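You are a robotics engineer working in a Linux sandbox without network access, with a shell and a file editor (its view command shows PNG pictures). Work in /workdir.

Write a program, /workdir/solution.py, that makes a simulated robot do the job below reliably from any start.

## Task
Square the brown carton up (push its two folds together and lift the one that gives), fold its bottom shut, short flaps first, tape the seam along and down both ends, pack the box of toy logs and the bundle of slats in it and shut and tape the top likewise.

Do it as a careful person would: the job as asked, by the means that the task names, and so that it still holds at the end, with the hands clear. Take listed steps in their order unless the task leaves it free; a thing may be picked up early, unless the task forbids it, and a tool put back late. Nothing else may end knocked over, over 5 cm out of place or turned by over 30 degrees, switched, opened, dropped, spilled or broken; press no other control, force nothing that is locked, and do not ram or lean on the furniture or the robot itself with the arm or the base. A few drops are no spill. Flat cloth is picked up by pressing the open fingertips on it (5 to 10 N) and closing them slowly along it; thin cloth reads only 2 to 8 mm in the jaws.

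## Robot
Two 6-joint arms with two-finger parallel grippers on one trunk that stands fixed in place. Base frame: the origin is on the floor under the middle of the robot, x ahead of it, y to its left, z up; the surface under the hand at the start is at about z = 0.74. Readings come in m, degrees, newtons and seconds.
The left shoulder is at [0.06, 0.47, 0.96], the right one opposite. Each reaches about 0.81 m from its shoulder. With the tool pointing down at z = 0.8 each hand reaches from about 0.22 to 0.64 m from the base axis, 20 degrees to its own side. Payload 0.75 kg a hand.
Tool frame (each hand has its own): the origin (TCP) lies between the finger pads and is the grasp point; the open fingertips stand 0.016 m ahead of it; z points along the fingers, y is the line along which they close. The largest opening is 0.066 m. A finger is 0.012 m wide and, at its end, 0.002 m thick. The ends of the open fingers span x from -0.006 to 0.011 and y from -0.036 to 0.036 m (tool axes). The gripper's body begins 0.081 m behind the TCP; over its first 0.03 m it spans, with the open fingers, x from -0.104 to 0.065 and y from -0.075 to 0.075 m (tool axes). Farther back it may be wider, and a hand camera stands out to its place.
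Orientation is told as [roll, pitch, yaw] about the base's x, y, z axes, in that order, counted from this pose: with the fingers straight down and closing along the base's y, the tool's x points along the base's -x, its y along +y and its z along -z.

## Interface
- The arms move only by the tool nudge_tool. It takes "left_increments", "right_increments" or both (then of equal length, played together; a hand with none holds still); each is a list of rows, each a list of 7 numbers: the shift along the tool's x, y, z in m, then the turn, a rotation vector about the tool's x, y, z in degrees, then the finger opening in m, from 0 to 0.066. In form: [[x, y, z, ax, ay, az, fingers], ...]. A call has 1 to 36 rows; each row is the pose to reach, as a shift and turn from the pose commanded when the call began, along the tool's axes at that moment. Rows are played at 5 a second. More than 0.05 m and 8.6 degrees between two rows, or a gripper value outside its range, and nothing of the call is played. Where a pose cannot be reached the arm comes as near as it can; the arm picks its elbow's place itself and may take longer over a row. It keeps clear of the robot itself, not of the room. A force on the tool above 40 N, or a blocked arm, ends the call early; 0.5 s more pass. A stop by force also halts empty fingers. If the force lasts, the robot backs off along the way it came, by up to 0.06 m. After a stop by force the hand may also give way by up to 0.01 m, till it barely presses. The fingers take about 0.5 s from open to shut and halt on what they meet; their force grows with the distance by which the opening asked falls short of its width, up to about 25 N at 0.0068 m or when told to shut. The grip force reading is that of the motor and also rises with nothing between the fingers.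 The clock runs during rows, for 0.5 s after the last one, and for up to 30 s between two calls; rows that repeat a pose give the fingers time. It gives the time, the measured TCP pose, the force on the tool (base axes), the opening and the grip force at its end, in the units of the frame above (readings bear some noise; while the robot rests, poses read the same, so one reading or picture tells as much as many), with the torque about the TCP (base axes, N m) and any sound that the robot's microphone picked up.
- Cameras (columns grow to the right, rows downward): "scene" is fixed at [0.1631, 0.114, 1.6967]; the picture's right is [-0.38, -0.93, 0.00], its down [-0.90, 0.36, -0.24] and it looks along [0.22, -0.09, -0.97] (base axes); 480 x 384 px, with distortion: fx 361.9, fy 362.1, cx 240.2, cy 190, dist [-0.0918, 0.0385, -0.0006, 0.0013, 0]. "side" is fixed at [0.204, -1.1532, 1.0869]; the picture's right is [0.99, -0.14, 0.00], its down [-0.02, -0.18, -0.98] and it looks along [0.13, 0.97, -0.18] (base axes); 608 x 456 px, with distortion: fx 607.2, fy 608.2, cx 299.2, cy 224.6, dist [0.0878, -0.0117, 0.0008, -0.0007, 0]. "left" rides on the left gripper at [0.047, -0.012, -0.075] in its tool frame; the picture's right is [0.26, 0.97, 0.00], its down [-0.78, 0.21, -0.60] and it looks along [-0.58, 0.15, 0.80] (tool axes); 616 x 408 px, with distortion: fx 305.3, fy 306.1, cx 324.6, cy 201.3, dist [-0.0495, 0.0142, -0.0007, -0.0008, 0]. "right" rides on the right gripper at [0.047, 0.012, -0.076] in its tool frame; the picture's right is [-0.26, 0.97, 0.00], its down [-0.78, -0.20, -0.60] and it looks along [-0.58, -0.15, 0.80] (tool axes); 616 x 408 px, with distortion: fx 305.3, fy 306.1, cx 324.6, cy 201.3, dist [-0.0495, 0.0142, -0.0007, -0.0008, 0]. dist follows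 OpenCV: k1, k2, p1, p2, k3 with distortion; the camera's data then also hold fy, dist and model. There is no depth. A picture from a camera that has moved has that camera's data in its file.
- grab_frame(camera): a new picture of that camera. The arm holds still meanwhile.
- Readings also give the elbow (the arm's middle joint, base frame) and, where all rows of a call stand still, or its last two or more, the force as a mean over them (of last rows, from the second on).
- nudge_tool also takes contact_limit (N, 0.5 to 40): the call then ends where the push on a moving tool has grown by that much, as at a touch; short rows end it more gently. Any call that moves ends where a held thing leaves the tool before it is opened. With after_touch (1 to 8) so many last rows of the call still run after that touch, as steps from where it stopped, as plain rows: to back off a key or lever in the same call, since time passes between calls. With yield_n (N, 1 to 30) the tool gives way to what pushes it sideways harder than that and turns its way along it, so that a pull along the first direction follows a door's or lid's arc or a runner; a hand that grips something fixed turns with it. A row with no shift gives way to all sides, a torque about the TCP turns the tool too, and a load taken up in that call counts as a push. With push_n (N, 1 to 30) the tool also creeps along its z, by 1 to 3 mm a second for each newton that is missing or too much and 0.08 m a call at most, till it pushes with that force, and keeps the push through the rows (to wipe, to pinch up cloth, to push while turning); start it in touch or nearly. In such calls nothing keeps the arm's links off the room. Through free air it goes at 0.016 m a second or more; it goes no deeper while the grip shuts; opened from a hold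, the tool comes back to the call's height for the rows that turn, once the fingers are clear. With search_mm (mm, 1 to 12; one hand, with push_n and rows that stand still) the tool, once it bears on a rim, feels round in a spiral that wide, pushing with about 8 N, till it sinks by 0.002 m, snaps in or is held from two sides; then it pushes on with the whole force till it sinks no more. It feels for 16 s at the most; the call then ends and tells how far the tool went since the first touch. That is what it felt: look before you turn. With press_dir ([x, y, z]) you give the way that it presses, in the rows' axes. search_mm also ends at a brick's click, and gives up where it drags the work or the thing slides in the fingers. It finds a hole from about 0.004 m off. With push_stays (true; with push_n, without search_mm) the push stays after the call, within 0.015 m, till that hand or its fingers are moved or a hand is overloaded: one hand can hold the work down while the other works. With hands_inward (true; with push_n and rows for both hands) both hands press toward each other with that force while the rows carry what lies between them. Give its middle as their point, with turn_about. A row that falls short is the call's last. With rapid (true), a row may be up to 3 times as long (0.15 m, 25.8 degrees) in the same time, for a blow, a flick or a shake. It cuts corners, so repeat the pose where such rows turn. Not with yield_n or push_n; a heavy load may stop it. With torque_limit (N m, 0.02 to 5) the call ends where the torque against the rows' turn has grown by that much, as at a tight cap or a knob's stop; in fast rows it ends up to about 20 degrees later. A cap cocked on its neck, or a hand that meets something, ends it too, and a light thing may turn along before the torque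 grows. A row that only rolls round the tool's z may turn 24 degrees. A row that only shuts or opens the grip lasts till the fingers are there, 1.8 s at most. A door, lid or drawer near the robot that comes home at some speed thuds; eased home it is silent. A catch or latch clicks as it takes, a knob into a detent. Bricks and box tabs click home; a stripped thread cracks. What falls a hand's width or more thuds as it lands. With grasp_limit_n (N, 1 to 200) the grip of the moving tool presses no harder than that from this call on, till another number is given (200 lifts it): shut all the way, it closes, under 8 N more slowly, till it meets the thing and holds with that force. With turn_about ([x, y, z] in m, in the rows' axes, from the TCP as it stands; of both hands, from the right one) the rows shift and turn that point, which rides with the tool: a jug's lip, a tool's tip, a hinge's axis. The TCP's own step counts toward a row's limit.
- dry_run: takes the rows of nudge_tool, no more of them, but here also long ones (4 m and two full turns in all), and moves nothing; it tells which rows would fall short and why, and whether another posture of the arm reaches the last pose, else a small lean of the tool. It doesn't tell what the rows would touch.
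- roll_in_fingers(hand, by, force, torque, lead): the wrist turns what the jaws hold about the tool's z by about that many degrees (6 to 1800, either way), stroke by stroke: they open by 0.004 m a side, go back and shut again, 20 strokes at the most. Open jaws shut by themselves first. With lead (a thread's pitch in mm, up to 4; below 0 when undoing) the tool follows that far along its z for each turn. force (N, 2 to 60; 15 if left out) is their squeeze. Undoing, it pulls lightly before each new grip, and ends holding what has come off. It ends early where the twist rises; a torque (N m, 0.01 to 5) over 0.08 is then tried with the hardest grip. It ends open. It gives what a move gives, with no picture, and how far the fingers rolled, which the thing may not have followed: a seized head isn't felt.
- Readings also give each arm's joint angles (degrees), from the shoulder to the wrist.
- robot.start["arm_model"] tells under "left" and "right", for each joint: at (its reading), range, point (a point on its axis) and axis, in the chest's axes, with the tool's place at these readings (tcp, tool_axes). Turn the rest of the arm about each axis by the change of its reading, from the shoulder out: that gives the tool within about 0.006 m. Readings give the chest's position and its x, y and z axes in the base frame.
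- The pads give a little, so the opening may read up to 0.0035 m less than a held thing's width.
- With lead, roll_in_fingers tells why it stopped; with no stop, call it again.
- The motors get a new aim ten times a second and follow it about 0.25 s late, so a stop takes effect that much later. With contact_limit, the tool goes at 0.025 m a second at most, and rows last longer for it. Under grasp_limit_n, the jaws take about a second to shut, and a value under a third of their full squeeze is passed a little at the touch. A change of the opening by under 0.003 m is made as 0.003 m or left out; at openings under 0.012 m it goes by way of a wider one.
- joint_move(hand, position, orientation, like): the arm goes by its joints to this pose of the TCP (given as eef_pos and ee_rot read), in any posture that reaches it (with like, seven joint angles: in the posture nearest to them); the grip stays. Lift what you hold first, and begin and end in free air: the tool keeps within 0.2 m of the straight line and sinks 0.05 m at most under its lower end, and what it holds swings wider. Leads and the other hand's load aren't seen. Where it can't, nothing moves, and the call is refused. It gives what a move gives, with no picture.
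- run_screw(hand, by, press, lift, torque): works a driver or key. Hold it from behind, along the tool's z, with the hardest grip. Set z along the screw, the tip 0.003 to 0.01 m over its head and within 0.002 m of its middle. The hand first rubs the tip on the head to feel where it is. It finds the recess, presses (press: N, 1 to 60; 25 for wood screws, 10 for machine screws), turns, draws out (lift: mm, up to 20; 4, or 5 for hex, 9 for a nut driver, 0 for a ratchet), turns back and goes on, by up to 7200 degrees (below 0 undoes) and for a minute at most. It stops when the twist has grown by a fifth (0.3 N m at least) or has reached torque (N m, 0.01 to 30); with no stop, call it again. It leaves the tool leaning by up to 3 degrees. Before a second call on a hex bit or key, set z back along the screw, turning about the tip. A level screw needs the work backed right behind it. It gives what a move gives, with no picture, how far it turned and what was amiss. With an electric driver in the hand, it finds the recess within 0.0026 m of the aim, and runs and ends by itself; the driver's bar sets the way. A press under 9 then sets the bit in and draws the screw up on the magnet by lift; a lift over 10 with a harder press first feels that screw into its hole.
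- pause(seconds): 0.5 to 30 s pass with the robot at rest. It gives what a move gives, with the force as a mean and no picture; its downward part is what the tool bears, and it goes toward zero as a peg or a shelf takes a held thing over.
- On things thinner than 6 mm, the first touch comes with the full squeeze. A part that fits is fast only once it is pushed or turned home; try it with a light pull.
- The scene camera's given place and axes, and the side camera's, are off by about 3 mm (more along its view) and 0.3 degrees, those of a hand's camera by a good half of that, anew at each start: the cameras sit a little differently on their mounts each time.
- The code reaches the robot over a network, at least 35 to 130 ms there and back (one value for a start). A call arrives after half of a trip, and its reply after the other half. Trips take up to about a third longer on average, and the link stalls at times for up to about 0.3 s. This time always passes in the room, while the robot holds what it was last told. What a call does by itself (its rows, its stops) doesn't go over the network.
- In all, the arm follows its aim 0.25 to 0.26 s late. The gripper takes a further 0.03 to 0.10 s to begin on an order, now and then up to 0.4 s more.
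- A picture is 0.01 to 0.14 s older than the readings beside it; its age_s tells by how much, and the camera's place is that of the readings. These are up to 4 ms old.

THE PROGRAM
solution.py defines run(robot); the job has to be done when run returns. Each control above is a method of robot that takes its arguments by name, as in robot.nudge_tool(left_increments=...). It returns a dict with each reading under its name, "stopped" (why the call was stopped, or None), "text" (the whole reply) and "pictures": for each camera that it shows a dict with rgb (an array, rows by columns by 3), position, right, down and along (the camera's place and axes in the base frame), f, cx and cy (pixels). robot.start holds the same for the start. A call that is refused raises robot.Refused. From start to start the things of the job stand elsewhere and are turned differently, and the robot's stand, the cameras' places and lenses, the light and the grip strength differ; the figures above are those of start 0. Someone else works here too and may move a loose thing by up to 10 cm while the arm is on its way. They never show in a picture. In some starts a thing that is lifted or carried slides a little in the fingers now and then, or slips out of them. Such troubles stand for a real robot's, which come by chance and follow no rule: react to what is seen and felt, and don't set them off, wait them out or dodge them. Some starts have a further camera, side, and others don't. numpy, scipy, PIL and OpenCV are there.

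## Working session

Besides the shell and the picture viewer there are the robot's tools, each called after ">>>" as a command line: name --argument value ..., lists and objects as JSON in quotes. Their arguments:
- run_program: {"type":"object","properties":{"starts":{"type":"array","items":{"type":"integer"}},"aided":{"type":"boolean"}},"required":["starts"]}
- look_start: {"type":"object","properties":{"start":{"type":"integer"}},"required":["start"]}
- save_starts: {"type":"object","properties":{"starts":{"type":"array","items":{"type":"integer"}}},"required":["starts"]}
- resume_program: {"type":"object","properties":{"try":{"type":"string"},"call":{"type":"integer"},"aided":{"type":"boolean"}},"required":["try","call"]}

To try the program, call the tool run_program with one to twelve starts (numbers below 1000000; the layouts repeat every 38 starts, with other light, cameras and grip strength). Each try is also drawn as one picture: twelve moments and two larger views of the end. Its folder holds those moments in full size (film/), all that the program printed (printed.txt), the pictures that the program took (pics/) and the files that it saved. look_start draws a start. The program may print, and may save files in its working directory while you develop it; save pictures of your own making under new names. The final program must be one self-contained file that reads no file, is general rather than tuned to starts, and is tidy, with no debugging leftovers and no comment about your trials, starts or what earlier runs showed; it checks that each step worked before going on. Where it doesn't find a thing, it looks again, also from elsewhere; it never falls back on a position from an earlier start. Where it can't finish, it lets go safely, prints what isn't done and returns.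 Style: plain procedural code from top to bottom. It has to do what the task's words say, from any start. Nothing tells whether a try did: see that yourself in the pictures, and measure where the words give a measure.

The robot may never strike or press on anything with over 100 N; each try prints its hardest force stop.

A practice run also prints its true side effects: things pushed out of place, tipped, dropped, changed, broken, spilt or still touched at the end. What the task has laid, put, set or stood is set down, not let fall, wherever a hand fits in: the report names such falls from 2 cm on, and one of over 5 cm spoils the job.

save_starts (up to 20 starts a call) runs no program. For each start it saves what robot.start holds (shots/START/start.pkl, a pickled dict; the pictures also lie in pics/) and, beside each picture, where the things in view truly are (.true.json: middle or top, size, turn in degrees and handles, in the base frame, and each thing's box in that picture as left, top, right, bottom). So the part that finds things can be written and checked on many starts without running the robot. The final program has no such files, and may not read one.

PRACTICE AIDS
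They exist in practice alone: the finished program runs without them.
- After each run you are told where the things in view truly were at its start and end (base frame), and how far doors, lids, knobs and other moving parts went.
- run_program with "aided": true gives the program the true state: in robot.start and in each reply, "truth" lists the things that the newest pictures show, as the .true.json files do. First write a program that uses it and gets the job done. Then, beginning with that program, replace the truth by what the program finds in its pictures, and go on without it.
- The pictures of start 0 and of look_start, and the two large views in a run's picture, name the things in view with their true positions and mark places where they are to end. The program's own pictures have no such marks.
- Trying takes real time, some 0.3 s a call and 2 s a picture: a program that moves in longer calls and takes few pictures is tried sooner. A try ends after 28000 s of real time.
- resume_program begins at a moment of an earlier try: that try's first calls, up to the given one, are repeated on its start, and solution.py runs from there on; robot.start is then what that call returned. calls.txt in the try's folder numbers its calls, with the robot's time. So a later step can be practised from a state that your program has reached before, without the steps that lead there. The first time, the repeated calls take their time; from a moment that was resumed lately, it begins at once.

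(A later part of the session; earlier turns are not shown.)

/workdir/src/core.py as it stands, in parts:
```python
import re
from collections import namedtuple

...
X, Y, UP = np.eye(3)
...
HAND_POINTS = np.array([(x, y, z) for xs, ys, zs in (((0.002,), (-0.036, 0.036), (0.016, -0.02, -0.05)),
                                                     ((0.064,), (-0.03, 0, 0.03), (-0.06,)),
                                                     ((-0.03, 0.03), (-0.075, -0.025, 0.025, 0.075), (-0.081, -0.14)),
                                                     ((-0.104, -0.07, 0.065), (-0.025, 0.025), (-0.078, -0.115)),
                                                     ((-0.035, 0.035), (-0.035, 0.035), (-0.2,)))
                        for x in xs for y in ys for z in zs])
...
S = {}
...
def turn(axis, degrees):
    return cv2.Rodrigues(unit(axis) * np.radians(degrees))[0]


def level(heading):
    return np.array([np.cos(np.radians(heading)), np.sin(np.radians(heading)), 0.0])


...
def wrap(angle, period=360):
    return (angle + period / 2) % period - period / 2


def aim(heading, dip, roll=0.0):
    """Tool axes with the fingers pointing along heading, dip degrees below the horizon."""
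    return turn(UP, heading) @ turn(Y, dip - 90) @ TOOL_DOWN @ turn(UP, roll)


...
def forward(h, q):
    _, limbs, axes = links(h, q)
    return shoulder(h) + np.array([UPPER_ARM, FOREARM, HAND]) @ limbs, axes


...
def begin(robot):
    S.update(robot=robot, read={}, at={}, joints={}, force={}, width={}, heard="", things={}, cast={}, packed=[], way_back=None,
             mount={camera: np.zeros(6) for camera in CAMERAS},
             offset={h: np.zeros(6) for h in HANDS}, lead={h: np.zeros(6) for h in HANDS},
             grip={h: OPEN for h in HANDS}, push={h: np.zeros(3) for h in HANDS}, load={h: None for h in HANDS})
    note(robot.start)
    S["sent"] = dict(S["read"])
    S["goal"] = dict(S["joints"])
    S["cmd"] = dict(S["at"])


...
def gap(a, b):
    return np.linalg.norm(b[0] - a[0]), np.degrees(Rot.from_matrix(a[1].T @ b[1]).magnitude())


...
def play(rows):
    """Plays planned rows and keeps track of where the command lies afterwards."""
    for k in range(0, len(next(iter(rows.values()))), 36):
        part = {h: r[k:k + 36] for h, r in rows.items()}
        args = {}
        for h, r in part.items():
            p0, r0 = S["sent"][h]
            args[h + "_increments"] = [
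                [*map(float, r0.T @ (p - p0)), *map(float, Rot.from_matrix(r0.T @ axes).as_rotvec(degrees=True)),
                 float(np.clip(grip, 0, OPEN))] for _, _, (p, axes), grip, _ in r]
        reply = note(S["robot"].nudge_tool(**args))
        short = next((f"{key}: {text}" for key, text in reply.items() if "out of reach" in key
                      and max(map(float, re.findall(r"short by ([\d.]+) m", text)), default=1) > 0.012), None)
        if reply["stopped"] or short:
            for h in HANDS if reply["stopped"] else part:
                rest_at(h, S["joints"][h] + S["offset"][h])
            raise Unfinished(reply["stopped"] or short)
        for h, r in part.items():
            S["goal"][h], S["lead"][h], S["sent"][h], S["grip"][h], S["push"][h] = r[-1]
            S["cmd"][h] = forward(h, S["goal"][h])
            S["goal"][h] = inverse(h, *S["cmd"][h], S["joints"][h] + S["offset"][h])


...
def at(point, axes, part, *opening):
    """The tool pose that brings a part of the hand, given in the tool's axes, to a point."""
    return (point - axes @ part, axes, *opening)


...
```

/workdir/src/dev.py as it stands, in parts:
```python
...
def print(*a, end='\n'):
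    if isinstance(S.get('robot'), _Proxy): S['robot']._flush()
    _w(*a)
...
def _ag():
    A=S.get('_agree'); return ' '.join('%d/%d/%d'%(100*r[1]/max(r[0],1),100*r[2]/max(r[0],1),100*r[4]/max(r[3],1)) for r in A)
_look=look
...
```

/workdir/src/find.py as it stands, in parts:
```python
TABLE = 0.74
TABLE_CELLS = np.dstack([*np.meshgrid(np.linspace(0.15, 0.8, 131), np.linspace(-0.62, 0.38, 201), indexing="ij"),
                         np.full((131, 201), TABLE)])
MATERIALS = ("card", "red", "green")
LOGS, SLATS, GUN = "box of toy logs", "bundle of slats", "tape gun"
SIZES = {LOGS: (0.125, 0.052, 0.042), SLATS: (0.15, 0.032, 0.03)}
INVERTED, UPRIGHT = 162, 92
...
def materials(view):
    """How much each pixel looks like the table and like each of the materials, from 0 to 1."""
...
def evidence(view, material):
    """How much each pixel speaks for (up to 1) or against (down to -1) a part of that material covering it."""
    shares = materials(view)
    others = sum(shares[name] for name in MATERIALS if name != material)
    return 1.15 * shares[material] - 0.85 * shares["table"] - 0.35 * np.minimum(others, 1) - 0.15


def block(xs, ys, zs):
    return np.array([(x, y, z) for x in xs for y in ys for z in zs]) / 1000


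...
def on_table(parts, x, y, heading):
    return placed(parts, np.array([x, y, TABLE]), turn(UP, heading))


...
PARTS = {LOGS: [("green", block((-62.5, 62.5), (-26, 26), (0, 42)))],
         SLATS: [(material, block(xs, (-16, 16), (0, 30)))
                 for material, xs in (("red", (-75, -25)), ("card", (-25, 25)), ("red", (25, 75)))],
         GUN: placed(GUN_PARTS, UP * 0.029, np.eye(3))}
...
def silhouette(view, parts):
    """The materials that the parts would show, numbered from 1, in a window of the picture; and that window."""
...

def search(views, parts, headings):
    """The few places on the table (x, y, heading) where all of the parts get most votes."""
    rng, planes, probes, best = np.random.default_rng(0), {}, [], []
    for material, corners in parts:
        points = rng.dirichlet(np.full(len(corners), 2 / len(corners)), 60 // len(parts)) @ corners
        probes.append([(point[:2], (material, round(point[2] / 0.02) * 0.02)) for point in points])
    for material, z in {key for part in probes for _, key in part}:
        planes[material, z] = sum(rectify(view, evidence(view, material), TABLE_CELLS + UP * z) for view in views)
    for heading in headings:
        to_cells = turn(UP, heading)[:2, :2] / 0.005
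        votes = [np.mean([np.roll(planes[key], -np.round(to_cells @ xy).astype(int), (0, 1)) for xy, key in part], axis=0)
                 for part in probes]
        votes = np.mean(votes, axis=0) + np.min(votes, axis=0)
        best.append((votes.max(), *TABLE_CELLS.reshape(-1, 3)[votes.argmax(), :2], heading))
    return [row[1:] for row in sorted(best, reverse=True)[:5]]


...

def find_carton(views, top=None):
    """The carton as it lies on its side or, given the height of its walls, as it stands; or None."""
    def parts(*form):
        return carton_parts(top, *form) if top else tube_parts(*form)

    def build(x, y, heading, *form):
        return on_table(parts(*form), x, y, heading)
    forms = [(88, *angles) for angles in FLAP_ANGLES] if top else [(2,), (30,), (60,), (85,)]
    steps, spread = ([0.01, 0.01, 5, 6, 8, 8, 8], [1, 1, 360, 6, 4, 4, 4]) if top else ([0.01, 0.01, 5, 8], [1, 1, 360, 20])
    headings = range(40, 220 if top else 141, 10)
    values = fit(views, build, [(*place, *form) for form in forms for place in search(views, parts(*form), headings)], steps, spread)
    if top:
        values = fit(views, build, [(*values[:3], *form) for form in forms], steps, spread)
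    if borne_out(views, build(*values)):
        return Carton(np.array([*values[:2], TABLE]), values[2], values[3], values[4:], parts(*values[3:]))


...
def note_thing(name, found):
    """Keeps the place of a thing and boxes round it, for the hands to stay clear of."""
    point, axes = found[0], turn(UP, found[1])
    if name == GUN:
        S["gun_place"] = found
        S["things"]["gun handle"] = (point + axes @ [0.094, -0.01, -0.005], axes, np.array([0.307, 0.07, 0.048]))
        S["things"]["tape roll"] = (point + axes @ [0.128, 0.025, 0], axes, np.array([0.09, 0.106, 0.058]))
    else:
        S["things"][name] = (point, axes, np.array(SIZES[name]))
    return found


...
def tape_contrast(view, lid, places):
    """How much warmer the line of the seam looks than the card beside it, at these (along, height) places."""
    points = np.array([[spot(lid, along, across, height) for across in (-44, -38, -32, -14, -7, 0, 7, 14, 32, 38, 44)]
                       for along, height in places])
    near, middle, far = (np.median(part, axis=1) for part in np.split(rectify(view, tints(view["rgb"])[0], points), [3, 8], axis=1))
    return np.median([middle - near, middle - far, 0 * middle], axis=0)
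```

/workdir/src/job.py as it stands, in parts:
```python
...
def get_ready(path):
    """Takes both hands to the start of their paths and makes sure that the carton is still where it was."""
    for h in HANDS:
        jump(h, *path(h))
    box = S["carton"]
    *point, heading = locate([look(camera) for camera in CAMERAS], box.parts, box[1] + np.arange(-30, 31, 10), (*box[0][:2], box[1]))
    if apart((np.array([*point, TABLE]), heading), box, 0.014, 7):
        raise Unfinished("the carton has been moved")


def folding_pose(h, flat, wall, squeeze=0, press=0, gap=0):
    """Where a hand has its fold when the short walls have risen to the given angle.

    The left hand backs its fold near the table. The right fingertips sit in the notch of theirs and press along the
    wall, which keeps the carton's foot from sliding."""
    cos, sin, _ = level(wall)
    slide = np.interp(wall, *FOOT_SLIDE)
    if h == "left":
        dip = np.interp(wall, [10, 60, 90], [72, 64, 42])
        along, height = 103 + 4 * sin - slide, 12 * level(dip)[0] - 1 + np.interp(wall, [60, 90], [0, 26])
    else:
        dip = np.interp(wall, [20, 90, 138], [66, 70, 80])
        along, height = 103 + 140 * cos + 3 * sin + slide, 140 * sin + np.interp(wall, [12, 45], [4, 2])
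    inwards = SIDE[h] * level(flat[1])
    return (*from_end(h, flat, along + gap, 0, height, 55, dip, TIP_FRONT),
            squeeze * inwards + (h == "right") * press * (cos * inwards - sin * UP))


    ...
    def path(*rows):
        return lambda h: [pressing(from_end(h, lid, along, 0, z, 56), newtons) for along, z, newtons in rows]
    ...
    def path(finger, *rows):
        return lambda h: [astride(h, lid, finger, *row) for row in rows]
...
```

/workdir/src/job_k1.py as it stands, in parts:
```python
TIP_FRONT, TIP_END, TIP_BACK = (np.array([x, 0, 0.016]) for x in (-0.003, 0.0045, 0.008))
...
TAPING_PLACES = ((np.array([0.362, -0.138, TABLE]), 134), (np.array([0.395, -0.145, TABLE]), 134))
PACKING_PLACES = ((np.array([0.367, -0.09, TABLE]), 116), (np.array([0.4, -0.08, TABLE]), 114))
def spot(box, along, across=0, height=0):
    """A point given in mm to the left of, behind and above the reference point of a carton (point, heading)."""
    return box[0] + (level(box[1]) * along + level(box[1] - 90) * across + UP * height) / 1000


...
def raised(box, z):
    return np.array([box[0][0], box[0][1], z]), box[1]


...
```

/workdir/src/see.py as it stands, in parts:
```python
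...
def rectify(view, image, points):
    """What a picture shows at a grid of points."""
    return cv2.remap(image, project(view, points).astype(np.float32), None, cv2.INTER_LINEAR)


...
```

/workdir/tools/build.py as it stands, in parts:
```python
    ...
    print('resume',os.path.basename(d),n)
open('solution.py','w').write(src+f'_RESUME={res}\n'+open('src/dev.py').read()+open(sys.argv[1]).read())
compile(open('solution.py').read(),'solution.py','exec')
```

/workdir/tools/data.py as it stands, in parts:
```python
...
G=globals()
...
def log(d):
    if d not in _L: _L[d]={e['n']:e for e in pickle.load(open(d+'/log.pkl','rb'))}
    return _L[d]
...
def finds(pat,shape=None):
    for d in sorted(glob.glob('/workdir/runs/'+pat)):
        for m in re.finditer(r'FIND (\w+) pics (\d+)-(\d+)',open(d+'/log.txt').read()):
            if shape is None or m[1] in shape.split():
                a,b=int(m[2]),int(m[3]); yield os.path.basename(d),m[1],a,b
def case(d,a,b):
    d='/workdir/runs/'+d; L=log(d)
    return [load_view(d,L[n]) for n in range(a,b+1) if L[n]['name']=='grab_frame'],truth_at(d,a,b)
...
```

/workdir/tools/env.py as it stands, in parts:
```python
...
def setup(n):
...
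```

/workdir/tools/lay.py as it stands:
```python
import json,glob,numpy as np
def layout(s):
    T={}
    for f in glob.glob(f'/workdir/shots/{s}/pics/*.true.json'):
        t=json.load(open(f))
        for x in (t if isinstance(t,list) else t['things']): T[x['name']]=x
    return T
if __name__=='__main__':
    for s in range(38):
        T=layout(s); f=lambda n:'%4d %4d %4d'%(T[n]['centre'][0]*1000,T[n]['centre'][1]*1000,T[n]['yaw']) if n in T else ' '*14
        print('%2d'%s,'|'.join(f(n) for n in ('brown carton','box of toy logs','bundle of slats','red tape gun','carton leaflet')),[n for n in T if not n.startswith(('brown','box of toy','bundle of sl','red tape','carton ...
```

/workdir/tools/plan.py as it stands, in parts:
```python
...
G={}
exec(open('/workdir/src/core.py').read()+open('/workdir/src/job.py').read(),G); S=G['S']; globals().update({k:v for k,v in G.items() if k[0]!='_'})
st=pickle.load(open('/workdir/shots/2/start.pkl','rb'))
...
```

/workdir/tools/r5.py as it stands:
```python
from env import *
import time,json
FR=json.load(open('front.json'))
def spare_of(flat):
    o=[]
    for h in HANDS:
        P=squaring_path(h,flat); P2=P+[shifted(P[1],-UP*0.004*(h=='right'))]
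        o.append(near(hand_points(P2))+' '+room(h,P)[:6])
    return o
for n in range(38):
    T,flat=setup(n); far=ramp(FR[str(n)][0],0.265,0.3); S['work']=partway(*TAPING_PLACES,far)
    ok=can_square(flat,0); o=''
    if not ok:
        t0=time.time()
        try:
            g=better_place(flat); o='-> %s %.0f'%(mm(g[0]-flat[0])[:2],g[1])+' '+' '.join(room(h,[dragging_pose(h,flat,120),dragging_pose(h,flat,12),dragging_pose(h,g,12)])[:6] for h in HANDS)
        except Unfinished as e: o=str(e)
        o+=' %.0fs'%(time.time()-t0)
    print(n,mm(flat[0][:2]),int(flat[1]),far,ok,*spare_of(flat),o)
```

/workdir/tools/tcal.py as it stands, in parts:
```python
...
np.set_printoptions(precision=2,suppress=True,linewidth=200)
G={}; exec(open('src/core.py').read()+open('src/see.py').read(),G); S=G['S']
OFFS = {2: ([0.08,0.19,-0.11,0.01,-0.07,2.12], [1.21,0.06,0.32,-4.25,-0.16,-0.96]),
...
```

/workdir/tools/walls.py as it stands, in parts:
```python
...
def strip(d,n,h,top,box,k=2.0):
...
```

```bash
cd /workdir/tools && cat > r6.py <<'E'
from env import *
setup(2)
def lpose(box,roll,gap,hd,dip):
    return at(spot(box,112+gap),aim(hd,dip,roll),TIP_END,0.0)
for name,box in (('goal',raised(PACKING_PLACES[0],TABLE+0.054)),('start',raised(TAPING_PLACES[0],TABLE+0.111)),('slide',raised(TAPING_PLACES[0],TABLE+0.06))):
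  for hd in (-80,-70):
    print(name,hd)
    for roll in (-45,-30,0,30,45,90,120,135,150,165,180):
        o=[]
        for dip in (30,38,44,50):
            p=lpose(box,roll,0,hd,dip); pts=p[0]+HAND_POINTS[6:]@p[1].T; q=(pts-box[0])@turn(UP,box[1]); z=pts[:,2]-TABLE
            o.append('%d: low%3d wall%3d deck%3d'%(dip,z.min()*1000,np.max([q[:,0]-0.111,z-0.162,abs(q[:,1])-0.075],0).min()*1000,np.maximum(pts[:,0]-0.175,pts[:,2]-0.845).min()*1000))
        print('  %4d'%roll,*o,sep=' | ')
E
python3 r6.py
```

```text
goal -80
   -45 | 30: low 37 wall 20 deck 57 | 38: low 50 wall 20 deck 62 | 44: low 61 wall  9 deck 63 | 50: low 71 wall  9 deck 65
   -30 | 30: low 34 wall 19 deck 44 | 38: low 48 wall 14 deck 54 | 44: low 58 wall 12 deck 56 | 50: low 69 wall  4 deck 57
     0 | 30: low 40 wall 32 deck 43 | 38: low 53 wall 21 deck 44 | 44: low 63 wall 10 deck 46 | 50: low 73 wall 11 deck 52
    30 | 30: low 34 wall 36 deck 37 | 38: low 48 wall 21 deck 39 | 44: low 58 wall  9 deck 48 | 50: low 69 wall  9 deck 50
    45 | 30: low 37 wall 36 deck 40 | 38: low 50 wall 20 deck 42 | 44: low 61 wall 15 deck 43 | 50: low 71 wall 15 deck 50
    90 | 30: low 37 wall 33 deck 14 | 38: low 54 wall 23 deck 15 | 44: low 67 wall 13 deck 21 | 50: low 80 wall  9 deck 22
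   120 | 30: low 31 wall 27 deck 15 | 38: low 48 wall 15 deck 16 | 44: low 62 wall  6 deck 17 | 50: low 75 wall -3 deck 23
   135 | 30: low 19 wall 28 deck 25 | 38: low 37 wall 15 deck 25 | 44: low 51 wall  5 deck 26 | 50: low 65 wall -4 deck 27
   150 | 30: low  8 wall 31 deck 39 | 38: low 27 wall 18 deck 41 | 44: low 42 wall  8 deck 41 | 50: low 57 wall -2 deck 42
   165 | 30: low  4 wall 28 deck 38 | 38: low 24 wall 16 deck 39 | 44: low 39 wall  8 deck 47 | 50: low 54 wall  0 deck 50
   180 | 30: low  7 wall 27 deck 42 | 38: low 26 wall 15 deck 44 | 44: low 41 wall  5 deck 45 | 50: low 56 wall -4 deck 47
goal -70
   -45 | 30: low 37 wall 28 deck 42 | 38: low 50 wall 24 deck 45 | 44: low 61 wall 15 deck 47 | 50: low 71 wall  9 deck 50
   -30 | 30: low 34 wall 31 deck 40 | 38: low 48 wall 16 deck 46 | 44: low 58 wall 13 deck 49 | 50: low 69 wall 13 deck 52
     0 | 30: low 40 wall 32 deck 21 | 38: low 53 wall 26 deck 25 | 44: low 63 wall 14 deck 39 | 50: low 73 wall 11 deck 44
    30 | 30: low 34 wall 32 deck 20 | 38: low 48 wall 29 deck 37 | 44: low 58 wall 16 deck 39 | 50: low 69 wall  9 deck 42
    45 | 30: low 37 wall 41 deck 19 | 38: low 50 wall 24 deck 22 | 44: low 61 wall 15 deck 36 | 50: low 71 wall 11 deck 41
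    90 | 30: low 37 wall 44 deck -2 | 38: low 54 wall 28 deck  9 | 44: low 67 wall 15 deck 11 | 50: low 80 wall 14 deck 13
   120 | 30: low 31 wall 34 deck -1 | 38: low 48 wall 22 deck  3 | 44: low 62 wall 13 deck 11 | 50: low 75 wall  3 deck 13
   135 | 30: low 19 wall 32 deck  5 | 38: low 37 wall 19 deck  6 | 44: low 51 wall  9 deck  7 | 50: low 65 wall  0 deck 11
   150 | 30: low  8 wall 32 deck 18 | 38: low 27 wall 19 deck 19 | 44: low 42 wall  9 deck 19 | 50: low 57 wall -1 deck 21
   165 | 30: low  4 wall 35 deck 17 | 38: low 24 wall 22 deck 34 | 44: low 39 wall 11 deck 38 | 50: low 54 wall  1 deck 39
   180 | 30: low  7 wall 33 deck 20 | 38: low 26 wall 20 deck 23 | 44: low 41 wall 11 deck 32 | 50: low 56 wall  1 deck 42
start -80
   -45 | 30: low 94 wall 26 deck 33 | 38: low107 wall 34 deck 36 | 44: low118 wall 31 deck 43 | 50: low128 wall 27 deck 50
   -30 | 30: low 91 wall 41 deck 36 | 38: low105 wall 33 deck 40 | 44: low115 wall 28 deck 40 | 50: low126 wall 31 deck 40
     0 | 30: low 97 wall 27 deck 32 | 38: low110 wall 35 deck 45 | 44: low120 wall 36 deck 55 | 50: low130 wall 32 deck 63
    30 | 30: low 91 wall 32 deck 32 | 38: low105 wall 26 deck 38 | 44: low115 wall 27 deck 38 | 50: low126 wall 33 deck 42
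    45 | 30: low 94 wall 27 deck 29 | 38: low107 wall 25 deck 43 | 44: low118 wall 22 deck 52 | 50: low128 wall 19 deck 54
    90 | 30: low 94 wall 12 deck 31 | 38: low111 wall 17 deck 44 | 44: low124 wall 13 deck 53 | 50: low137 wall  8 deck 54
   120 | 30: low 88 wall 14 deck  5 | 38: low105 wall 12 deck  7 | 44: low119 wall  9 deck 16 | 50: low132 wall  9 deck 29
   135 | 30: low 76 wall 11 deck  1 | 38: low 94 wall 12 deck 17 | 44: low108 wall 16 deck 27 | 50: low122 wall 20 deck 28
   150 | 30: low 65 wall 18 deck  7 | 38: low 84 wall 24 deck 12 | 44: low 99 wall 28 deck 12 | 50: low114 wall 29 deck 25
   165 | 30: low 61 wall 30 deck 29 | 38: low 81 wall 31 deck 29 | 44: low 96 wall 27 deck 29 | 50: low111 wall 26 deck 34
   180 | 30: low 64 wall 27 deck 24 | 38: low 83 wall 28 deck 38 | 44: low 98 wall 34 deck 48 | 50: low113 wall 36 deck 55
start -70
   -45 | 30: low 94 wall 30 deck 25 | 38: low107 wall 34 deck 36 | 44: low118 wall 39 deck 40 | 50: low128 wall 36 deck 41
   -30 | 30: low 91 wall 41 deck 25 | 38: low105 wall 41 deck 28 | 44: low115 wall 36 deck 32 | 50: low126 wall 29 deck 40
     0 | 30: low 97 wall 31 deck 32 | 38: low110 wall 35 deck 38 | 44: low120 wall 41 deck 48 | 50: low130 wall 45 deck 48
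    30 | 30: low 91 wall 39 deck 21 | 38: low105 wall 30 deck 21 | 44: low115 wall 27 deck 30 | 50: low126 wall 33 deck 42
    45 | 30: low 94 wall 32 deck 22 | 38: low107 wall 36 deck 35 | 44: low118 wall 38 deck 35 | 50: low128 wall 34 deck 36
    90 | 30: low 94 wall 23 deck 19 | 38: low111 wall 19 deck 34 | 44: low124 wall 23 deck 35 | 50: low137 wall 21 deck 35
   120 | 30: low 88 wall 26 deck -8 | 38: low105 wall 19 deck  4 | 44: low119 wall 21 deck 16 | 50: low132 wall 15 deck 29
   135 | 30: low 76 wall 24 deck -1 | 38: low 94 wall 18 deck  8 | 44: low108 wall 16 deck  8 | 50: low122 wall 20 deck 17
   150 | 30: low 65 wall 21 deck -3 | 38: low 84 wall 24 deck  0 | 44: low 99 wall 28 deck 12 | 50: low114 wall 30 deck 25
   165 | 30: low 61 wall 30 deck  4 | 38: low 81 wall 34 deck  9 | 44: low 96 wall 29 deck 13 | 50: low111 wall 26 deck 14
   180 | 30: low 64 wall 35 deck 24 | 38: low 83 wall 28 deck 27 | 44: low 98 wall 34 deck 27 | 50: low113 wall 39 deck 36
slide -80
   -45 | 30: low 43 wall 19 deck 27 | 38: low 56 wall 11 deck 29 | 44: low 67 wall  7 deck 30 | 50: low 77 wall  2 deck 35
   -30 | 30: low 40 wall 13 deck 19 | 38: low 54 wall  2 deck 26 | 44: low 64 wall  0 deck 33 | 50: low 75 wall  3 deck 38
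     0 | 30: low 46 wall 23 deck 10 | 38: low 59 wall 14 deck 19 | 44: low 69 wall 12 deck 20 | 50: low 79 wall  7 deck 21
    30 | 30: low 40 wall 16 deck 12 | 38: low 54 wall 10 deck 14 | 44: low 64 wall 13 deck 16 | 50: low 75 wall 15 deck 24
    45 | 30: low 43 wall 21 deck  8 | 38: low 56 wall 14 deck 16 | 44: low 67 wall  9 deck 17 | 50: low 77 wall  3 deck 18
    90 | 30: low 43 wall  9 deck-13 | 38: low 60 wall  2 deck -6 | 44: low 73 wall -4 deck  2 | 50: low 86 wall-10 deck 10
   120 | 30: low 37 wall 12 deck-12 | 38: low 54 wall  1 deck-11 | 44: low 68 wall -6 deck -3 | 50: low 81 wall -7 deck  6
   135 | 30: low 25 wall 11 deck -8 | 38: low 43 wall  4 deck -8 | 44: low 57 wall -1 deck -2 | 50: low 71 wall -8 deck -2
   150 | 30: low 14 wall  9 deck  7 | 38: low 33 wall  0 deck  7 | 44: low 48 wall -5 deck  8 | 50: low 63 wall-12 deck  8
   165 | 30: low 10 wall 10 deck 13 | 38: low 30 wall  0 deck 14 | 44: low 45 wall -7 deck 15 | 50: low 60 wall-11 deck 20
   180 | 30: low 13 wall 14 deck  8 | 38: low 32 wall  3 deck 18 | 44: low 47 wall -4 deck 19 | 50: low 62 wall -5 deck 19
slide -70
   -45 | 30: low 43 wall 26 deck  9 | 38: low 56 wall 14 deck 15 | 44: low 67 wall 11 deck 23 | 50: low 77 wall  3 deck 25
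   -30 | 30: low 40 wall 15 deck 14 | 38: low 54 wall 15 deck 16 | 44: low 64 wall  5 deck 18 | 50: low 75 wall  3 deck 29
     0 | 30: low 46 wall 31 deck  5 | 38: low 59 wall 16 deck  7 | 44: low 69 wall 12 deck  8 | 50: low 79 wall  8 deck 12
    30 | 30: low 40 wall 27 deck  1 | 38: low 54 wall 13 deck  5 | 44: low 64 wall 13 deck 16 | 50: low 75 wall 15 deck 23
    45 | 30: low 43 wall 30 deck  2 | 38: low 56 wall 18 deck  4 | 44: low 67 wall 13 deck  5 | 50: low 77 wall  4 deck 10
    90 | 30: low 43 wall 23 deck-19 | 38: low 60 wall 14 deck -6 | 44: low 73 wall  7 deck  2 | 50: low 86 wall  0 deck 10
   120 | 30: low 37 wall 20 deck-24 | 38: low 54 wall  9 deck-18 | 44: low 68 wall  0 deck -8 | 50: low 81 wall -7 deck -7
   135 | 30: low 25 wall 23 deck-28 | 38: low 43 wall 11 deck-17 | 44: low 57 wall  2 deck-16 | 50: low 71 wall -3 deck-10
   150 | 30: low 14 wall 21 deck-14 | 38: low 33 wall 12 deck-14 | 44: low 48 wall  5 deck-12 | 50: low 63 wall -2 deck -4
   165 | 30: low 10 wall 20 deck  1 | 38: low 30 wall  9 deck  3 | 44: low 45 wall  1 deck  4 | 50: low 60 wall -7 deck  5
   180 | 30: low 13 wall 21 deck  3 | 38: low 32 wall 10 deck  5 | 44: low 47 wall  0 deck  6 | 50: low 62 wall -5 deck  8
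```

```bash
cd /workdir && grep -h "FIND gun" runs/089*/log.txt runs/095*/log.txt | sed 's/.*FIND gun //' | awk '{print}' | python3 -c "
import sys,re,numpy as np
rows=[]
for l in sys.stdin:
    m=re.search(r'\[(.*?)\] -> (.*)',l); ag=[list(map(int,a.split('/'))) for a in m[1].split()]
    e=re.search(r'err\[ *(-?\d+) +(-?\d+)\] (-?[\d.]+)',l)
    bad=e is None or np.hypot(int(e[1]),int(e[2]))>15 or abs(float(e[3]))>6
    if bad: print('BAD',l.strip()[:120])
    else: rows.append((max(a[0] for a in ag),l.strip()[:100]))
rows.sort(); print(len(rows)); [print(r) for r in rows[:10]]
"; grep -n "out of reach" runs/089_start9/log.txt | head -3 | cut -c1-700
```

```text
BAD pics 109-111 [56/4/5 64/6/2 62/0/0] -> [ 538 -430] y84 err[129  10] -88.6
BAD pics 123-125 [58/2/4 66/4/2 60/1/0] -> [ 541 -422] y88 err[132  18] -85.3
BAD pics 60-62 [0/0/0 51/2/40 0/0/0] -> None
BAD pics 235-237 [45/4/1 52/0/0 46/0/3] -> None
BAD pics 322-324 [58/2/3 66/2/1 49/10/0] -> [ 418 -219] y119 err[ 72 223] -54.5
BAD pics 350-351 [82/0/0 1/1/0] -> [269 109] y-81 err[-77 551] -73.9
BAD pics 280-282 [54/1/2 66/1/1 50/8/1] -> [ 410 -219] y114 err[ -1 253] -72.2
BAD pics 308-309 [81/0/0 4/4/0] -> [265 120] y-79 err[-146  592] -85.2
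130
(75, 'pics 470-471 [75/4/0 23/12/0] -> [ 330 -366] y-60 err[ 5 -3] 0.9')
(80, 'pics 150-152 [80/4/0 46/0/0 71/0/0] -> [ 303 -383] y-18 err[0 4] -0.3')
(80, 'pics 505-507 [80/4/0 61/0/0 68/0/0] -> [ 302 -384] y-18 err[-1  3] 0.2')
(81, 'pics 116-118 [81/3/0 80/3/0 0/0/0] -> [ 411 -436] y-8 err[2 4] -0.8')
(81, 'pics 223-225 [81/4/0 58/0/0 68/0/0] -> [ 303 -383] y-18 err[0 4] -0.0')
(81, 'pics 302-304 [81/4/0 58/0/0 69/0/0] -> [ 303 -383] y-18 err[0 4] -0.0')
(81, 'pics 364-366 [81/4/0 59/0/0 70/0/0] -> [ 302 -383] y-18 err[-1  4] -0.3')
(81, 'pics 426-428 [81/4/0 58/0/0 70/0/0] -> [ 303 -383] y-18 err[0 4] -0.2')
(82, 'pics 238-240 [82/3/0 78/2/0 0/0/0] -> [ 426 -471] y8 err[-1  4] 0.4')
(82, 'pics 24-26 [0/0/0 82/2/0 0/0/0] -> [ 336 -452] y-8 err[ 4 -2] -1.1')
176:#179 t358 | r [334 -398 808] e[-2 -2 50] a1.6 F[0 1 3] w63.7 right hand out of reach, approached as far as the arm can: row 11 (row 11: the arm would meet the robot's body; short by 0.011 m and 1.0 degrees)
184:#188 t371 | r [333 -398 809] e[-2 -2 51] a1.6 F[1 1 4] w65.9 right hand out of reach, approached as far as the arm can: row 11 (row 11: the arm would meet the robot's body; short by 0.012 m and 2.0 degrees)
192:#197 t384 | r [334 -398 808] e[-1 -2 50] a1.7 F[0 2 2] w65.9 right hand out of reach, approached as far as the arm can: row 11 (row 11: the arm would meet the robot's body; short by 0.011 m and 2.0 degrees)
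```

```bash
cd /workdir && grep -H "out of reach" runs/0[6-9]*/log.txt | sed 's/runs.//; s/.log.txt//; s/out of reach, approached as far as the arm can//' | cut -c1-300 | awk -F'#' '{c[$1]++; if (c[$1]<=2) print}' | head -30
```

```text
067_start4:#254 t436 | l [264 -33 813] e[0 0 0] a0.0 F[4 -8 -7] w0.0 | r [464 -244 815] e[0 0 0] a0.1 F[-12 -2  3] w66.0 left hand : row 6 (row 6: the arm would meet the robot's body; short by 0.004 m and 0.0 degrees)
067_start4:!!  left hand : row 6 (row 6: the arm would meet the robot's body; short by 0.004 m and 0.0 degrees)
067_start4:<run_path>.Unfinished: left hand : row 6 (row 6: the arm would meet the robot's body; short by 0.004 m and 0.0 degrees)
089_start4:#236 t492 | l [264 -32 812] e[2 -3 0] a0.2 F[4 -9 -6] w0.0 | r [465 -243 815] e[1 0 1] a0.4 F[-11 -2  2] w66.0 left hand : row 6 (row 6: the arm would meet the robot's body; short by 0.003 m and 0.0 degrees)
089_start9:#179 t358 | r [334 -398 808] e[-2 -2 50] a1.6 F[0 1 3] w63.7 right hand : row 11 (row 11: the arm would meet the robot's body; short by 0.011 m and 1.0 degrees)
089_start9:#188 t371 | r [333 -398 809] e[-2 -2 51] a1.6 F[1 1 4] w65.9 right hand : row 11 (row 11: the arm would meet the robot's body; short by 0.012 m and 2.0 degrees)
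```

```bash
cd /workdir && cp src/core.py src/core_k1.py && cp src/find.py src/find_k1.py && python3 - <<'E'
def sub(path,pairs):
    s=open(path).read()
    for a,b in pairs:
        assert s.count(a)==1,(path,a[:60],s.count(a))
        s=s.replace(a,b)
    open(path,'w').write(s)
def between_(path,a,b,new):
    s=open(path).read(); i=s.index(a); j=s.index(b,i); open(path,'w').write(s[:i]+new+s[j:])
sub('src/core.py',[("import re\n",""),
('''        short = next((f"{key}: {text}" for key, text in reply.items() if "out of reach" in key
                      and max(map(float, re.findall(r"short by ([\\d.]+) m", text)), default=1) > 0.012), None)
''','''        behind = max(gap(S["at"][h], forward(h, r[-1][0]))[0] for h, r in part.items())
        short = behind > 0.015 and next((f"{key}: {text}" for key, text in reply.items() if "out of reach" in key), None)
'''),
('heard="", things={}, cast={}, packed=[], way_back=None,\n','heard="", things=dict(deck=DECK), places={}, cast={},\n             packed=[], way_back=None,'),
('way_back=None,             mount','way_back=None, mount'),
('S = {}\n','DECK = (np.array([0, 0, 0.655]), np.eye(3), np.array([0.384, 1.3, 0.4]))\nS = {}\n'),
])
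between_('src/find.py','def search(','def find_carton(','''def search(views, parts, headings, near=None):
    """The few places on the table (x, y, heading), near a point if one is given, where all of the parts get most votes."""
    rng, planes, probes, best = np.random.default_rng(0), {}, [], []
    for material, corners in parts:
        points = rng.dirichlet(np.full(len(corners), 2 / len(corners)), 60 // len(parts)) @ corners
        probes.append([(point[:2], (material, round(point[2] / 0.02) * 0.02)) for point in points])
    for material, z in {key for part in probes for _, key in part}:
        planes[material, z] = sum(rectify(view, evidence(view, material), TABLE_CELLS + UP * z) for view in views)
    too_far = near is not None and np.linalg.norm(TABLE_CELLS - near, axis=-1) > 0.125
    for heading in headings:
        to_cells = turn(UP, heading)[:2, :2] / 0.005
        votes = [np.mean([np.roll(planes[key], -np.round(to_cells @ xy).astype(int), (0, 1)) for xy, key in part], axis=0)
                 for part in probes]
        votes = np.mean(votes, axis=0) + np.min(votes, axis=0) - 100 * too_far
        best.append((votes.max(), *TABLE_CELLS.reshape(-1, 3)[votes.argmax(), :2], heading))
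    return [row[1:] for row in sorted(best, reverse=True)[:5]]


def match(views, parts):
    """How much the pictures speak for the parts being there."""
    total = 0
    for view in views:
        picture, window = silhouette(view, parts)
        total += sum(evidence(view, material)[window][picture == 1 + MATERIALS.index(material)].sum() for material in dict(parts))
    return total


def fit(views, build, starts, steps, spread):
    """The values for which the parts that build makes of them match the pictures best, sought from the best starts."""
    def cost(x, start):
        return 20 * np.sum((x * steps / spread) ** 2) - match(views, build(*(start + x * steps)))
    results, steps = [], np.array(steps, float)
    for start in sorted(np.array(starts, float), key=lambda start: cost(0, start))[:3]:
        x = np.zeros(len(start))
        for size in (1, -0.4):
            simplex = x + np.vstack([0 * x, size * np.eye(len(x))])
            x = minimize(cost, x, (start,), "Nelder-Mead", options=dict(initial_simplex=simplex, xatol=0.04, fatol=20)).x
        results.append((cost(x, start), start + x * steps))
    return min(results, key=lambda result: result[0])[1]


def borne_out(views, parts):
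    """Whether one camera at least shows the parts in their colours, with no bare table on them and no more of them beside."""
    rows = []
    for view in views:
        picture, window = silhouette(view, parts)
        shares = {name: share[window] for name, share in materials(view).items()}
        own = min(shares[name][picture == 1 + MATERIALS.index(name)].sum() / (np.sum(picture == 1 + MATERIALS.index(name)) + 20)
                  for name in dict(parts))
        rim = (cv2.dilate(picture, np.ones((15, 15))) > 0) & (cv2.dilate(picture, np.ones((7, 7))) == 0)
        rows.append([(picture > 0).sum(), own, shares["table"][picture > 0].sum(), rim.sum(), shares[parts[0][0]][rim].sum()])
    area, own, bare, rim, beside = np.transpose(rows)
    S["_agree"] = np.array(rows)
    return own.max() > 0.6 and bare.sum() < 0.1 * area.sum() and beside.sum() < 0.2 * rim.sum()


def locate(views, parts, headings, last=None):
    """Where on the table (x, y, heading) a thing of known shape is most likely to be, near its last place if that is given."""
    starts = search(views, parts, headings, last and last[0]) + ([(*last[0][:2], last[1])] if last else [])
    return fit(views, lambda *place: on_table(parts, *place), starts, [0.008, 0.008, 5], np.inf)


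def find_thing(views, name):
    """The middle of one of the goods or of the gun's handle and its heading, or None."""
    for last in [S["places"][name], None] if name in S["places"] else [None]:
        x, y, heading = locate(views, PARTS[name], range(-90, 270 if name == GUN else 90, 10), last)
        if borne_out(views, on_table(PARTS[name], x, y, heading)):
            return np.array([x, y, TABLE + (0.029 if name == GUN else SIZES[name][2] / 2)]), heading


''')
sub('src/find.py',[('''    shares = materials(view)
    others = sum(shares[name] for name in MATERIALS if name != material)
    return 1.15 * shares[material] - 0.85 * shares["table"] - 0.35 * np.minimum(others, 1) - 0.15
''','''    if material not in view:
        shares = materials(view)
        others = sum(shares[name] for name in MATERIALS if name != material)
        view[material] = 1.15 * shares[material] - 0.85 * shares["table"] - 0.35 * np.minimum(others, 1) - 0.15
    return view[material]
'''),
('''    if name == GUN:
        S["gun_place"] = found
''','''    S["places"][name] = found
    if name == GUN:
''')])
sub('src/dev.py',[("100*r[1]/max(r[0],1)","100*r[1]")])
E
cd tools && cat > ev5.py <<'E'
from data import *
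import time
out=[]
for d,what,a,b in finds('089*','gun logs slats'):
    if d.split('start')[1] not in ('7','33','10','9','4','18','28'): continue
    V,T=case(d,a,b); name={'gun':GUN,'logs':LOGS,'slats':SLATS}[what]; t=T.get('red tape gun' if what=='gun' else name)
    if t is None: continue
    tp=np.array(t['handles'][0] if what=='gun' else t['centre'])
    for mode in ('global','near'):
        S['places']={name:(tp+[0.05,-0.05,0],t['yaw']+10)} if mode=='near' else {}
        c=find_thing(V,name); A=S['_agree']; e=None if c is None else int(np.linalg.norm((c[0]-tp)[:2])*1000)
        out.append((what,mode,e,A[:,1].max()))
        if e is None or e>12 or A[:,1].max()<0.68: print(d,a,what,mode,e,np.round(A[:,1],2),flush=True)
for w in ('gun','logs','slats'):
    v=np.array([o[3] for o in out if o[0]==w and o[2] is not None and o[2]<12]); print(w,len(v),np.percentile(v,[0,5,50]))
E
timeout 560 python3 ev5.py
```

```text
089_start10 109 gun global None [0.23 0.2  0.  ]
089_start10 109 gun near None [0.23 0.2  0.  ]
089_start10 123 gun global None [0.23 0.2  0.  ]
089_start10 123 gun near None [0.23 0.2  0.  ]
089_start18 60 gun global None [0.   0.44 0.  ]
089_start18 60 gun near None [0.   0.44 0.  ]
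089_start18 235 gun global None [0.18 0.09 0.16]
089_start18 235 gun near None [0.18 0.09 0.16]
089_start18 470 gun global 5 [0.61 0.  ]
089_start18 470 gun near 5 [0.61 0.  ]
089_start33 322 gun global None [0.33 0.39 0.18]
089_start33 350 gun global None [0. 0.]
089_start33 350 gun near None [0. 0.]
089_start7 280 gun global None [0.3  0.36 0.22]
089_start7 308 gun global None [0. 0.]
089_start7 308 gun near None [0. 0.]
gun 182 [0.609 0.705 0.789]
logs 80 [0.832 0.833 0.877]
slats 100 [0.782 0.835 0.89 ]
```

```bash
cd /workdir/tools && cat > ev6.py <<'E'
from data import *
cases=[c for c in finds('089*','gun slats')]
cases=[c for i,c in enumerate(cases) if i%5==0 or (c[0]=='089_start10' and c[2] in (109,123)) or (c[0],c[2]) in (('089_start33',322),('089_start7',280),('089_start18',470),('089_start18',60),('089_start18',235))]
ev0=evidence
for W in (1,2.5):
    G['evidence']=lambda view,m:ev0(view,m)*(W if m=='red' else 1) if ('w',m) not in view else view['w',m]
    E={'gun':[],'slats':[]}
    for d,what,a,b in cases:
        V,T=case(d,a,b); name={'gun':GUN,'logs':LOGS,'slats':SLATS}[what]; t=T.get('red tape gun' if what=='gun' else name)
        if t is None: continue
        for v in V: v['w','red']=ev0(v,'red')*W
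        tp=np.array(t['handles'][0] if what=='gun' else t['centre']); S['places']={}
        c=find_thing(V,name)
        if c is None: print(W,d,a,what,None,np.round(S['_agree'][:,1],2))
        else: E[what].append([*(c[0]-tp)[:2]*1000,wrap(c[1]-t['yaw'],180)])
    for k,v in E.items(): print(W,k,len(v),np.mean(v,0),np.std(v,0),np.abs(v).max(0))
E
timeout 560 python3 ev6.py
```

```text
1 089_start10 109 gun None [0.23 0.2  0.  ]
1 089_start10 123 gun None [0.23 0.2  0.  ]
1 089_start18 60 gun None [0.   0.44 0.  ]
1 089_start18 235 gun None [0.18 0.09 0.16]
1 089_start33 322 gun None [0.33 0.39 0.18]
1 089_start7 280 gun None [0.3  0.36 0.22]
1 gun 25 [0.03  0.146 0.43 ] [3.182 3.668 0.816] [7.456 9.009 2.882]
1 slats 17 [ 0.6   -0.988  0.15 ] [2.742 3.418 0.571] [ 5.609 11.076  0.945]
2.5 089_start18 60 gun None [0.   0.21 0.  ]
2.5 089_start18 235 gun None [0.34 0.27 0.25]
2.5 gun 29 [0.597 0.209 0.51 ] [3.019 3.675 0.871] [ 6.895 10.087  3.217]
2.5 slats 17 [ 0.74  -1.028  0.152] [2.779 3.538 0.581] [ 5.59  11.668  1.026]
```

```bash
cd /workdir && cat > tools/edit.py <<'E'
def sub(path,pairs):
    s=open(path).read()
    for a,b in pairs:
        assert s.count(a)==1,(path,a[:60],s.count(a))
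        s=s.replace(a,b)
    open(path,'w').write(s)
def between_(path,a,b,new):
    s=open(path).read(); assert s.count(a)==1,a; i=s.index(a); j=s.index(b,i); open(path,'w').write(s[:i]+new+s[j:])
E
python3 - <<'E'
import sys; sys.path.insert(0,'tools')
from edit import *
sub('src/find.py',[('''    """How much each pixel speaks for (up to 1) or against (down to -1) a part of that material covering it."""''',
'''    """How much each pixel speaks for or against a part of that material covering it; the rarer red counts for more."""'''),
('''        view[material] = 1.15 * shares[material] - 0.85 * shares["table"] - 0.35 * np.minimum(others, 1) - 0.15
''','''        votes = 1.15 * shares[material] - 0.85 * shares["table"] - 0.35 * np.minimum(others, 1) - 0.15
        view[material] = votes * (2.5 if material == "red" else 1)
''')])
J='src/job.py'
sub(J,[("np.arange(-30, 31, 10), (*box[0][:2], box[1]))","np.arange(-30, 31, 10), box)"),
('''        dip = np.interp(wall, [10, 60, 90], [72, 64, 42])
        along, height = 103 + 4 * sin - slide, 12 * level(dip)[0] - 1 + np.interp(wall, [60, 90], [0, 26])
''','''        dip = np.interp(wall, [10, 60, 90], [72, 66, 52])
        along, height = 103 + 4 * sin - slide, np.interp(wall, [10, 60, 90], [4, 6, 36])
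'''),
("dip = np.interp(wall, [20, 90, 138], [66, 70, 80])","dip = np.interp(wall, [2, 20, 90, 138], [78, 70, 70, 80])"),
])
E
cd tools; python3 r5.py
```

```text
0 [377 -25] 95 0.0 True  logs6 q2:29   roll26 q2:35  
1 [351 -58] 96 0.0 True  logs6 q2:28   roll41 q2:42  
2 [437 -10] 90 0.0 True slats18 q2:23   roll7 q2:26  
3 [437 -60] 90 0.0 True  logs23 q2:17   roll7 q2:33  
4 [465 -77] 75 0.0 False  logs17 q2:0 v andle17 q2:34  -> [ 0 20] 75 q2:9 v q2:40  0s
5 [414 -74] 90 0.0 True  logs21 q2:18   roll7 q2:38  
6 [366 -28] 97 0.0 True  logs6 q2:30   roll17 q2:37  
7 [ 453 -109] 79 0.0 False slats20 X andle17 q2:38  -> [-8  1] 86 q2:4 v q2:41  0s
8 [390 -14] 89 0.0 True slats70 q2:27   roll30 q2:33  
9 [470 -34] 97 0.0 False slats22 q2:19   roll-2 q2:22  -> [ 0 20] 97 q2:17  q2:30  0s
10 [487 -60] 90 0.8857142857142856 True  logs16 q2:9 v  roll7 q2:25  
11 [437 -10] 90 0.0 False  logs-5 q2:23   roll7 q2:26  there is no room to square the carton up 1s
12 [437 -60] 90 0.0 True  logs35 q2:17   roll7 q2:33  
13 [422 -73] 101 0.0 True  logs6 q2:21   roll7 q2:34  
14 [437 -10] 90 0.0 False  logs-2 q2:23   roll7 q2:26  -> [ 20 -40] 90 q2:16  q2:36  0s
15 [370   5] 117 0.0 False  logs8 X  roll36 q2:25  -> [ 14 -15] 104 q2:29  q2:33  0s
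16 [379 -50] 89 0.0 True  logs5 q2:25   roll35 q2:39  
17 [366 -71] 120 0.0 True  logs15 q2:28   roll7 q2:27  
18 [428 -45] 63 0.0 True slats10 q2:6 v deck29 q2:36  
19 [445 -86] 104 0.0 True  logs12 q2:17   roll7 q2:29  
20 [474 -14] 73 1.0 True  logs10 q2:9 v andle58 q2:24  
21 [409 -95] 68 0.0 True slats24 q2:4 v andle17 q3:33  
22 [ 394 -119] 95 0.0 True  logs12 q2:16   roll2 q2:42  
23 [459  27] 95 0.0 True  logs10 q2:25   roll20 q2:13  
24 [437 -60] 90 0.0 True slats18 q2:17   roll7 q2:33  
25 [437 -10] 90 0.0 True  logs3 q2:23   roll28 q2:26  
26 [437 -60] 90 0.0 True  logs12 q2:17   roll7 q2:33  
27 [371 -78] 88 0.0 True  logs12 q2:22   roll29 q2:44  
28 [379 -77] 89 0.0 True  logs6 q2:22  andle37 q2:42  
29 [437 -10] 90 0.0 True  logs12 q2:23   roll7 q2:26  
30 [470  -3] 76 0.0 True slats18 q2:13   roll7 q2:23  
31 [437 -60] 90 0.0 True  logs6 q2:17   roll7 q2:33  
32 [486 -78] 88 1.0 True  logs18 q2:5 v andle17 q2:28  
33 [422 -94] 69 0.0 True  logs6 q2:2 v andle17 q3:36  
34 [448 -68] 89 0.0 True slats18 q2:14   roll7 q2:33  
35 [416 -83] 95 0.0 True  logs6 q2:19   roll7 q2:37  
36 [437  40] 90 0.0 True  logs6 q2:27   roll52 q2:17  
37 [437 -10] 90 0.0 False  logs-5 q2:23   roll7 q2:26  there is no room to square the carton up 1s
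```

```bash
cd /workdir/tools && cat > ev7.py <<'E'
from data import *
LYING=[("card", block((-110,110),(-82,82),(0,149)))]
for d in sorted(glob.glob('/workdir/runs/089*')+glob.glob('/workdir/runs/095*')):
    b=os.path.basename(d); step=''; k=0; last=None
    for l in open(d+'/log.txt'):
        if l.startswith('==') or l.startswith('VARIANT'): step=l.split()[1] if l[0]=='=' else 'turn_over'
        m=re.search(r'FIND carton\d+ pics (\d+)-(\d+)',l)
        if m and step=='turn_over' and k<4 and m[1]!=last:
            k+=1; last=m[1]; V,T=case(b,int(m[1]),int(m[2])); box=find_carton(V,INVERTED)
            w=[T[n] for n in ('brown carton right wall','brown carton left wall','brown carton back wall') if n in T['_new']]; ax=w[0]['axis'][2] if w else None
            if box is None: print(b,m[1],'axis z',ax,None); continue
            lid=raised(box,TABLE+INVERTED/1000); seam=[(a,2) for a in range(-99,100,9)]
            C=np.array([tape_contrast(v,lid,seam) for v in V])
            pl=locate(V,LYING,[box[1]],box); st=[("card", block((-110,110),(-75,75),(0,163)))]; ps=locate(V,st,[box[1]],box)
            print(b,m[1],'axis z',ax,'tape %.2f'%np.mean(np.abs(C).max(0)>0.15),np.round(np.median(C,1),2),'lying-standing %d'%(match(V,on_table(LYING,*pl))-match(V,on_table(box.parts,*box[0][:2],box[1]))),'vs block %d'%(match(V,on_table(LYING,*pl))-match(V,on_table(st,*ps))),flush=True)
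E
timeout 560 python3 ev7.py
```

```text
089_start0 137 axis z 1.0 tape 1.00 [0.   0.97 0.68] lying-standing -2726 vs block -2019
089_start0 157 axis z 0.0 tape 0.04 [-0. -0. -0.] lying-standing 1034 vs block 978
089_start0 170 axis z 0.0 tape 0.00 [-0. -0.  0.] lying-standing 1034 vs block 948
089_start0 183 axis z 0.0 tape 0.04 [-0. -0.  0.] lying-standing 1042 vs block 980
089_start18 123 axis z 1.0 tape 0.09 [0. 0. 0.] lying-standing -2693 vs block -2150
089_start18 140 axis z 1.0 tape 0.09 [0. 0. 0.] lying-standing -2873 vs block -2171
089_start18 159 axis z -1.0 tape 0.04 [-0.02  0.   -0.  ] lying-standing -2932 vs block -2380
089_start28 150 axis z 1.0 tape 1.00 [0.35 0.98 0.74] lying-standing -3237 vs block -2398
089_start28 169 axis z -1.0 tape 0.00 [ 0.  0. -0.] lying-standing -2966 vs block -2090
089_start33 180 axis z 1.0 tape 1.00 [-0.17  1.03  0.59] lying-standing -3024 vs block -2169
089_start33 200 axis z 0.0 tape 0.09 [-0. -0. -0.] lying-standing 285 vs block 318
089_start33 217 axis z 0.0 tape 0.13 [-0.  0. -0.] lying-standing 437 vs block 431
089_start33 236 axis z -1.0 tape 0.00 [-0.    0.    0.01] lying-standing -3012 vs block -2107
089_start4 153 axis z 1.0 tape 1.00 [-0.29  1.02  0.52] lying-standing -2913 vs block -2161
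089_start4 172 axis z -1.0 tape 0.00 [-0.01  0.    0.  ] lying-standing -2894 vs block -2208
089_start5 142 axis z 1.0 tape 1.00 [-0.32  1.03  0.58] lying-standing -2754 vs block -2004
089_start5 161 axis z 0.0 tape 0.00 [-0.01 -0.   -0.  ] lying-standing 858 vs block 875
089_start7 178 axis z 1.0 tape 0.09 [0. 0. 0.] lying-standing -1777 vs block -1526
089_start7 195 axis z 1.0 tape 0.09 [0. 0. 0.] lying-standing -2474 vs block -2190
089_start7 214 axis z -1.0 tape 0.00 [-0.01  0.   -0.01] lying-standing -2700 vs block -2281
095_start0 187 axis z 1.0 tape 1.00 [0.02 0.97 0.72] lying-standing -2744 vs block -1990
095_start0 213 axis z 1.0 tape 1.00 [0.01 0.97 0.73] lying-standing -2665 vs block -1965
095_start0 239 axis z 1.0 tape 1.00 [0.   0.97 0.71] lying-standing -2707 vs block -1940
095_start0 266 axis z 1.0 tape 1.00 [0.02 0.95 0.72] lying-standing -2822 vs block -2000
095_start5 189 axis z 1.0 tape 1.00 [-0.32  1.02  0.62] lying-standing -2971 vs block -2236
095_start5 215 axis z 1.0 tape 1.00 [-0.33  1.03  0.61] lying-standing -3022 vs block -2255
095_start5 241 axis z 1.0 tape 1.00 [-0.31  1.    0.64] lying-standing -2986 vs block -2234
095_start5 267 axis z 1.0 tape 1.00 [-0.31  1.02  0.65] lying-standing -3021 vs block -2229
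```

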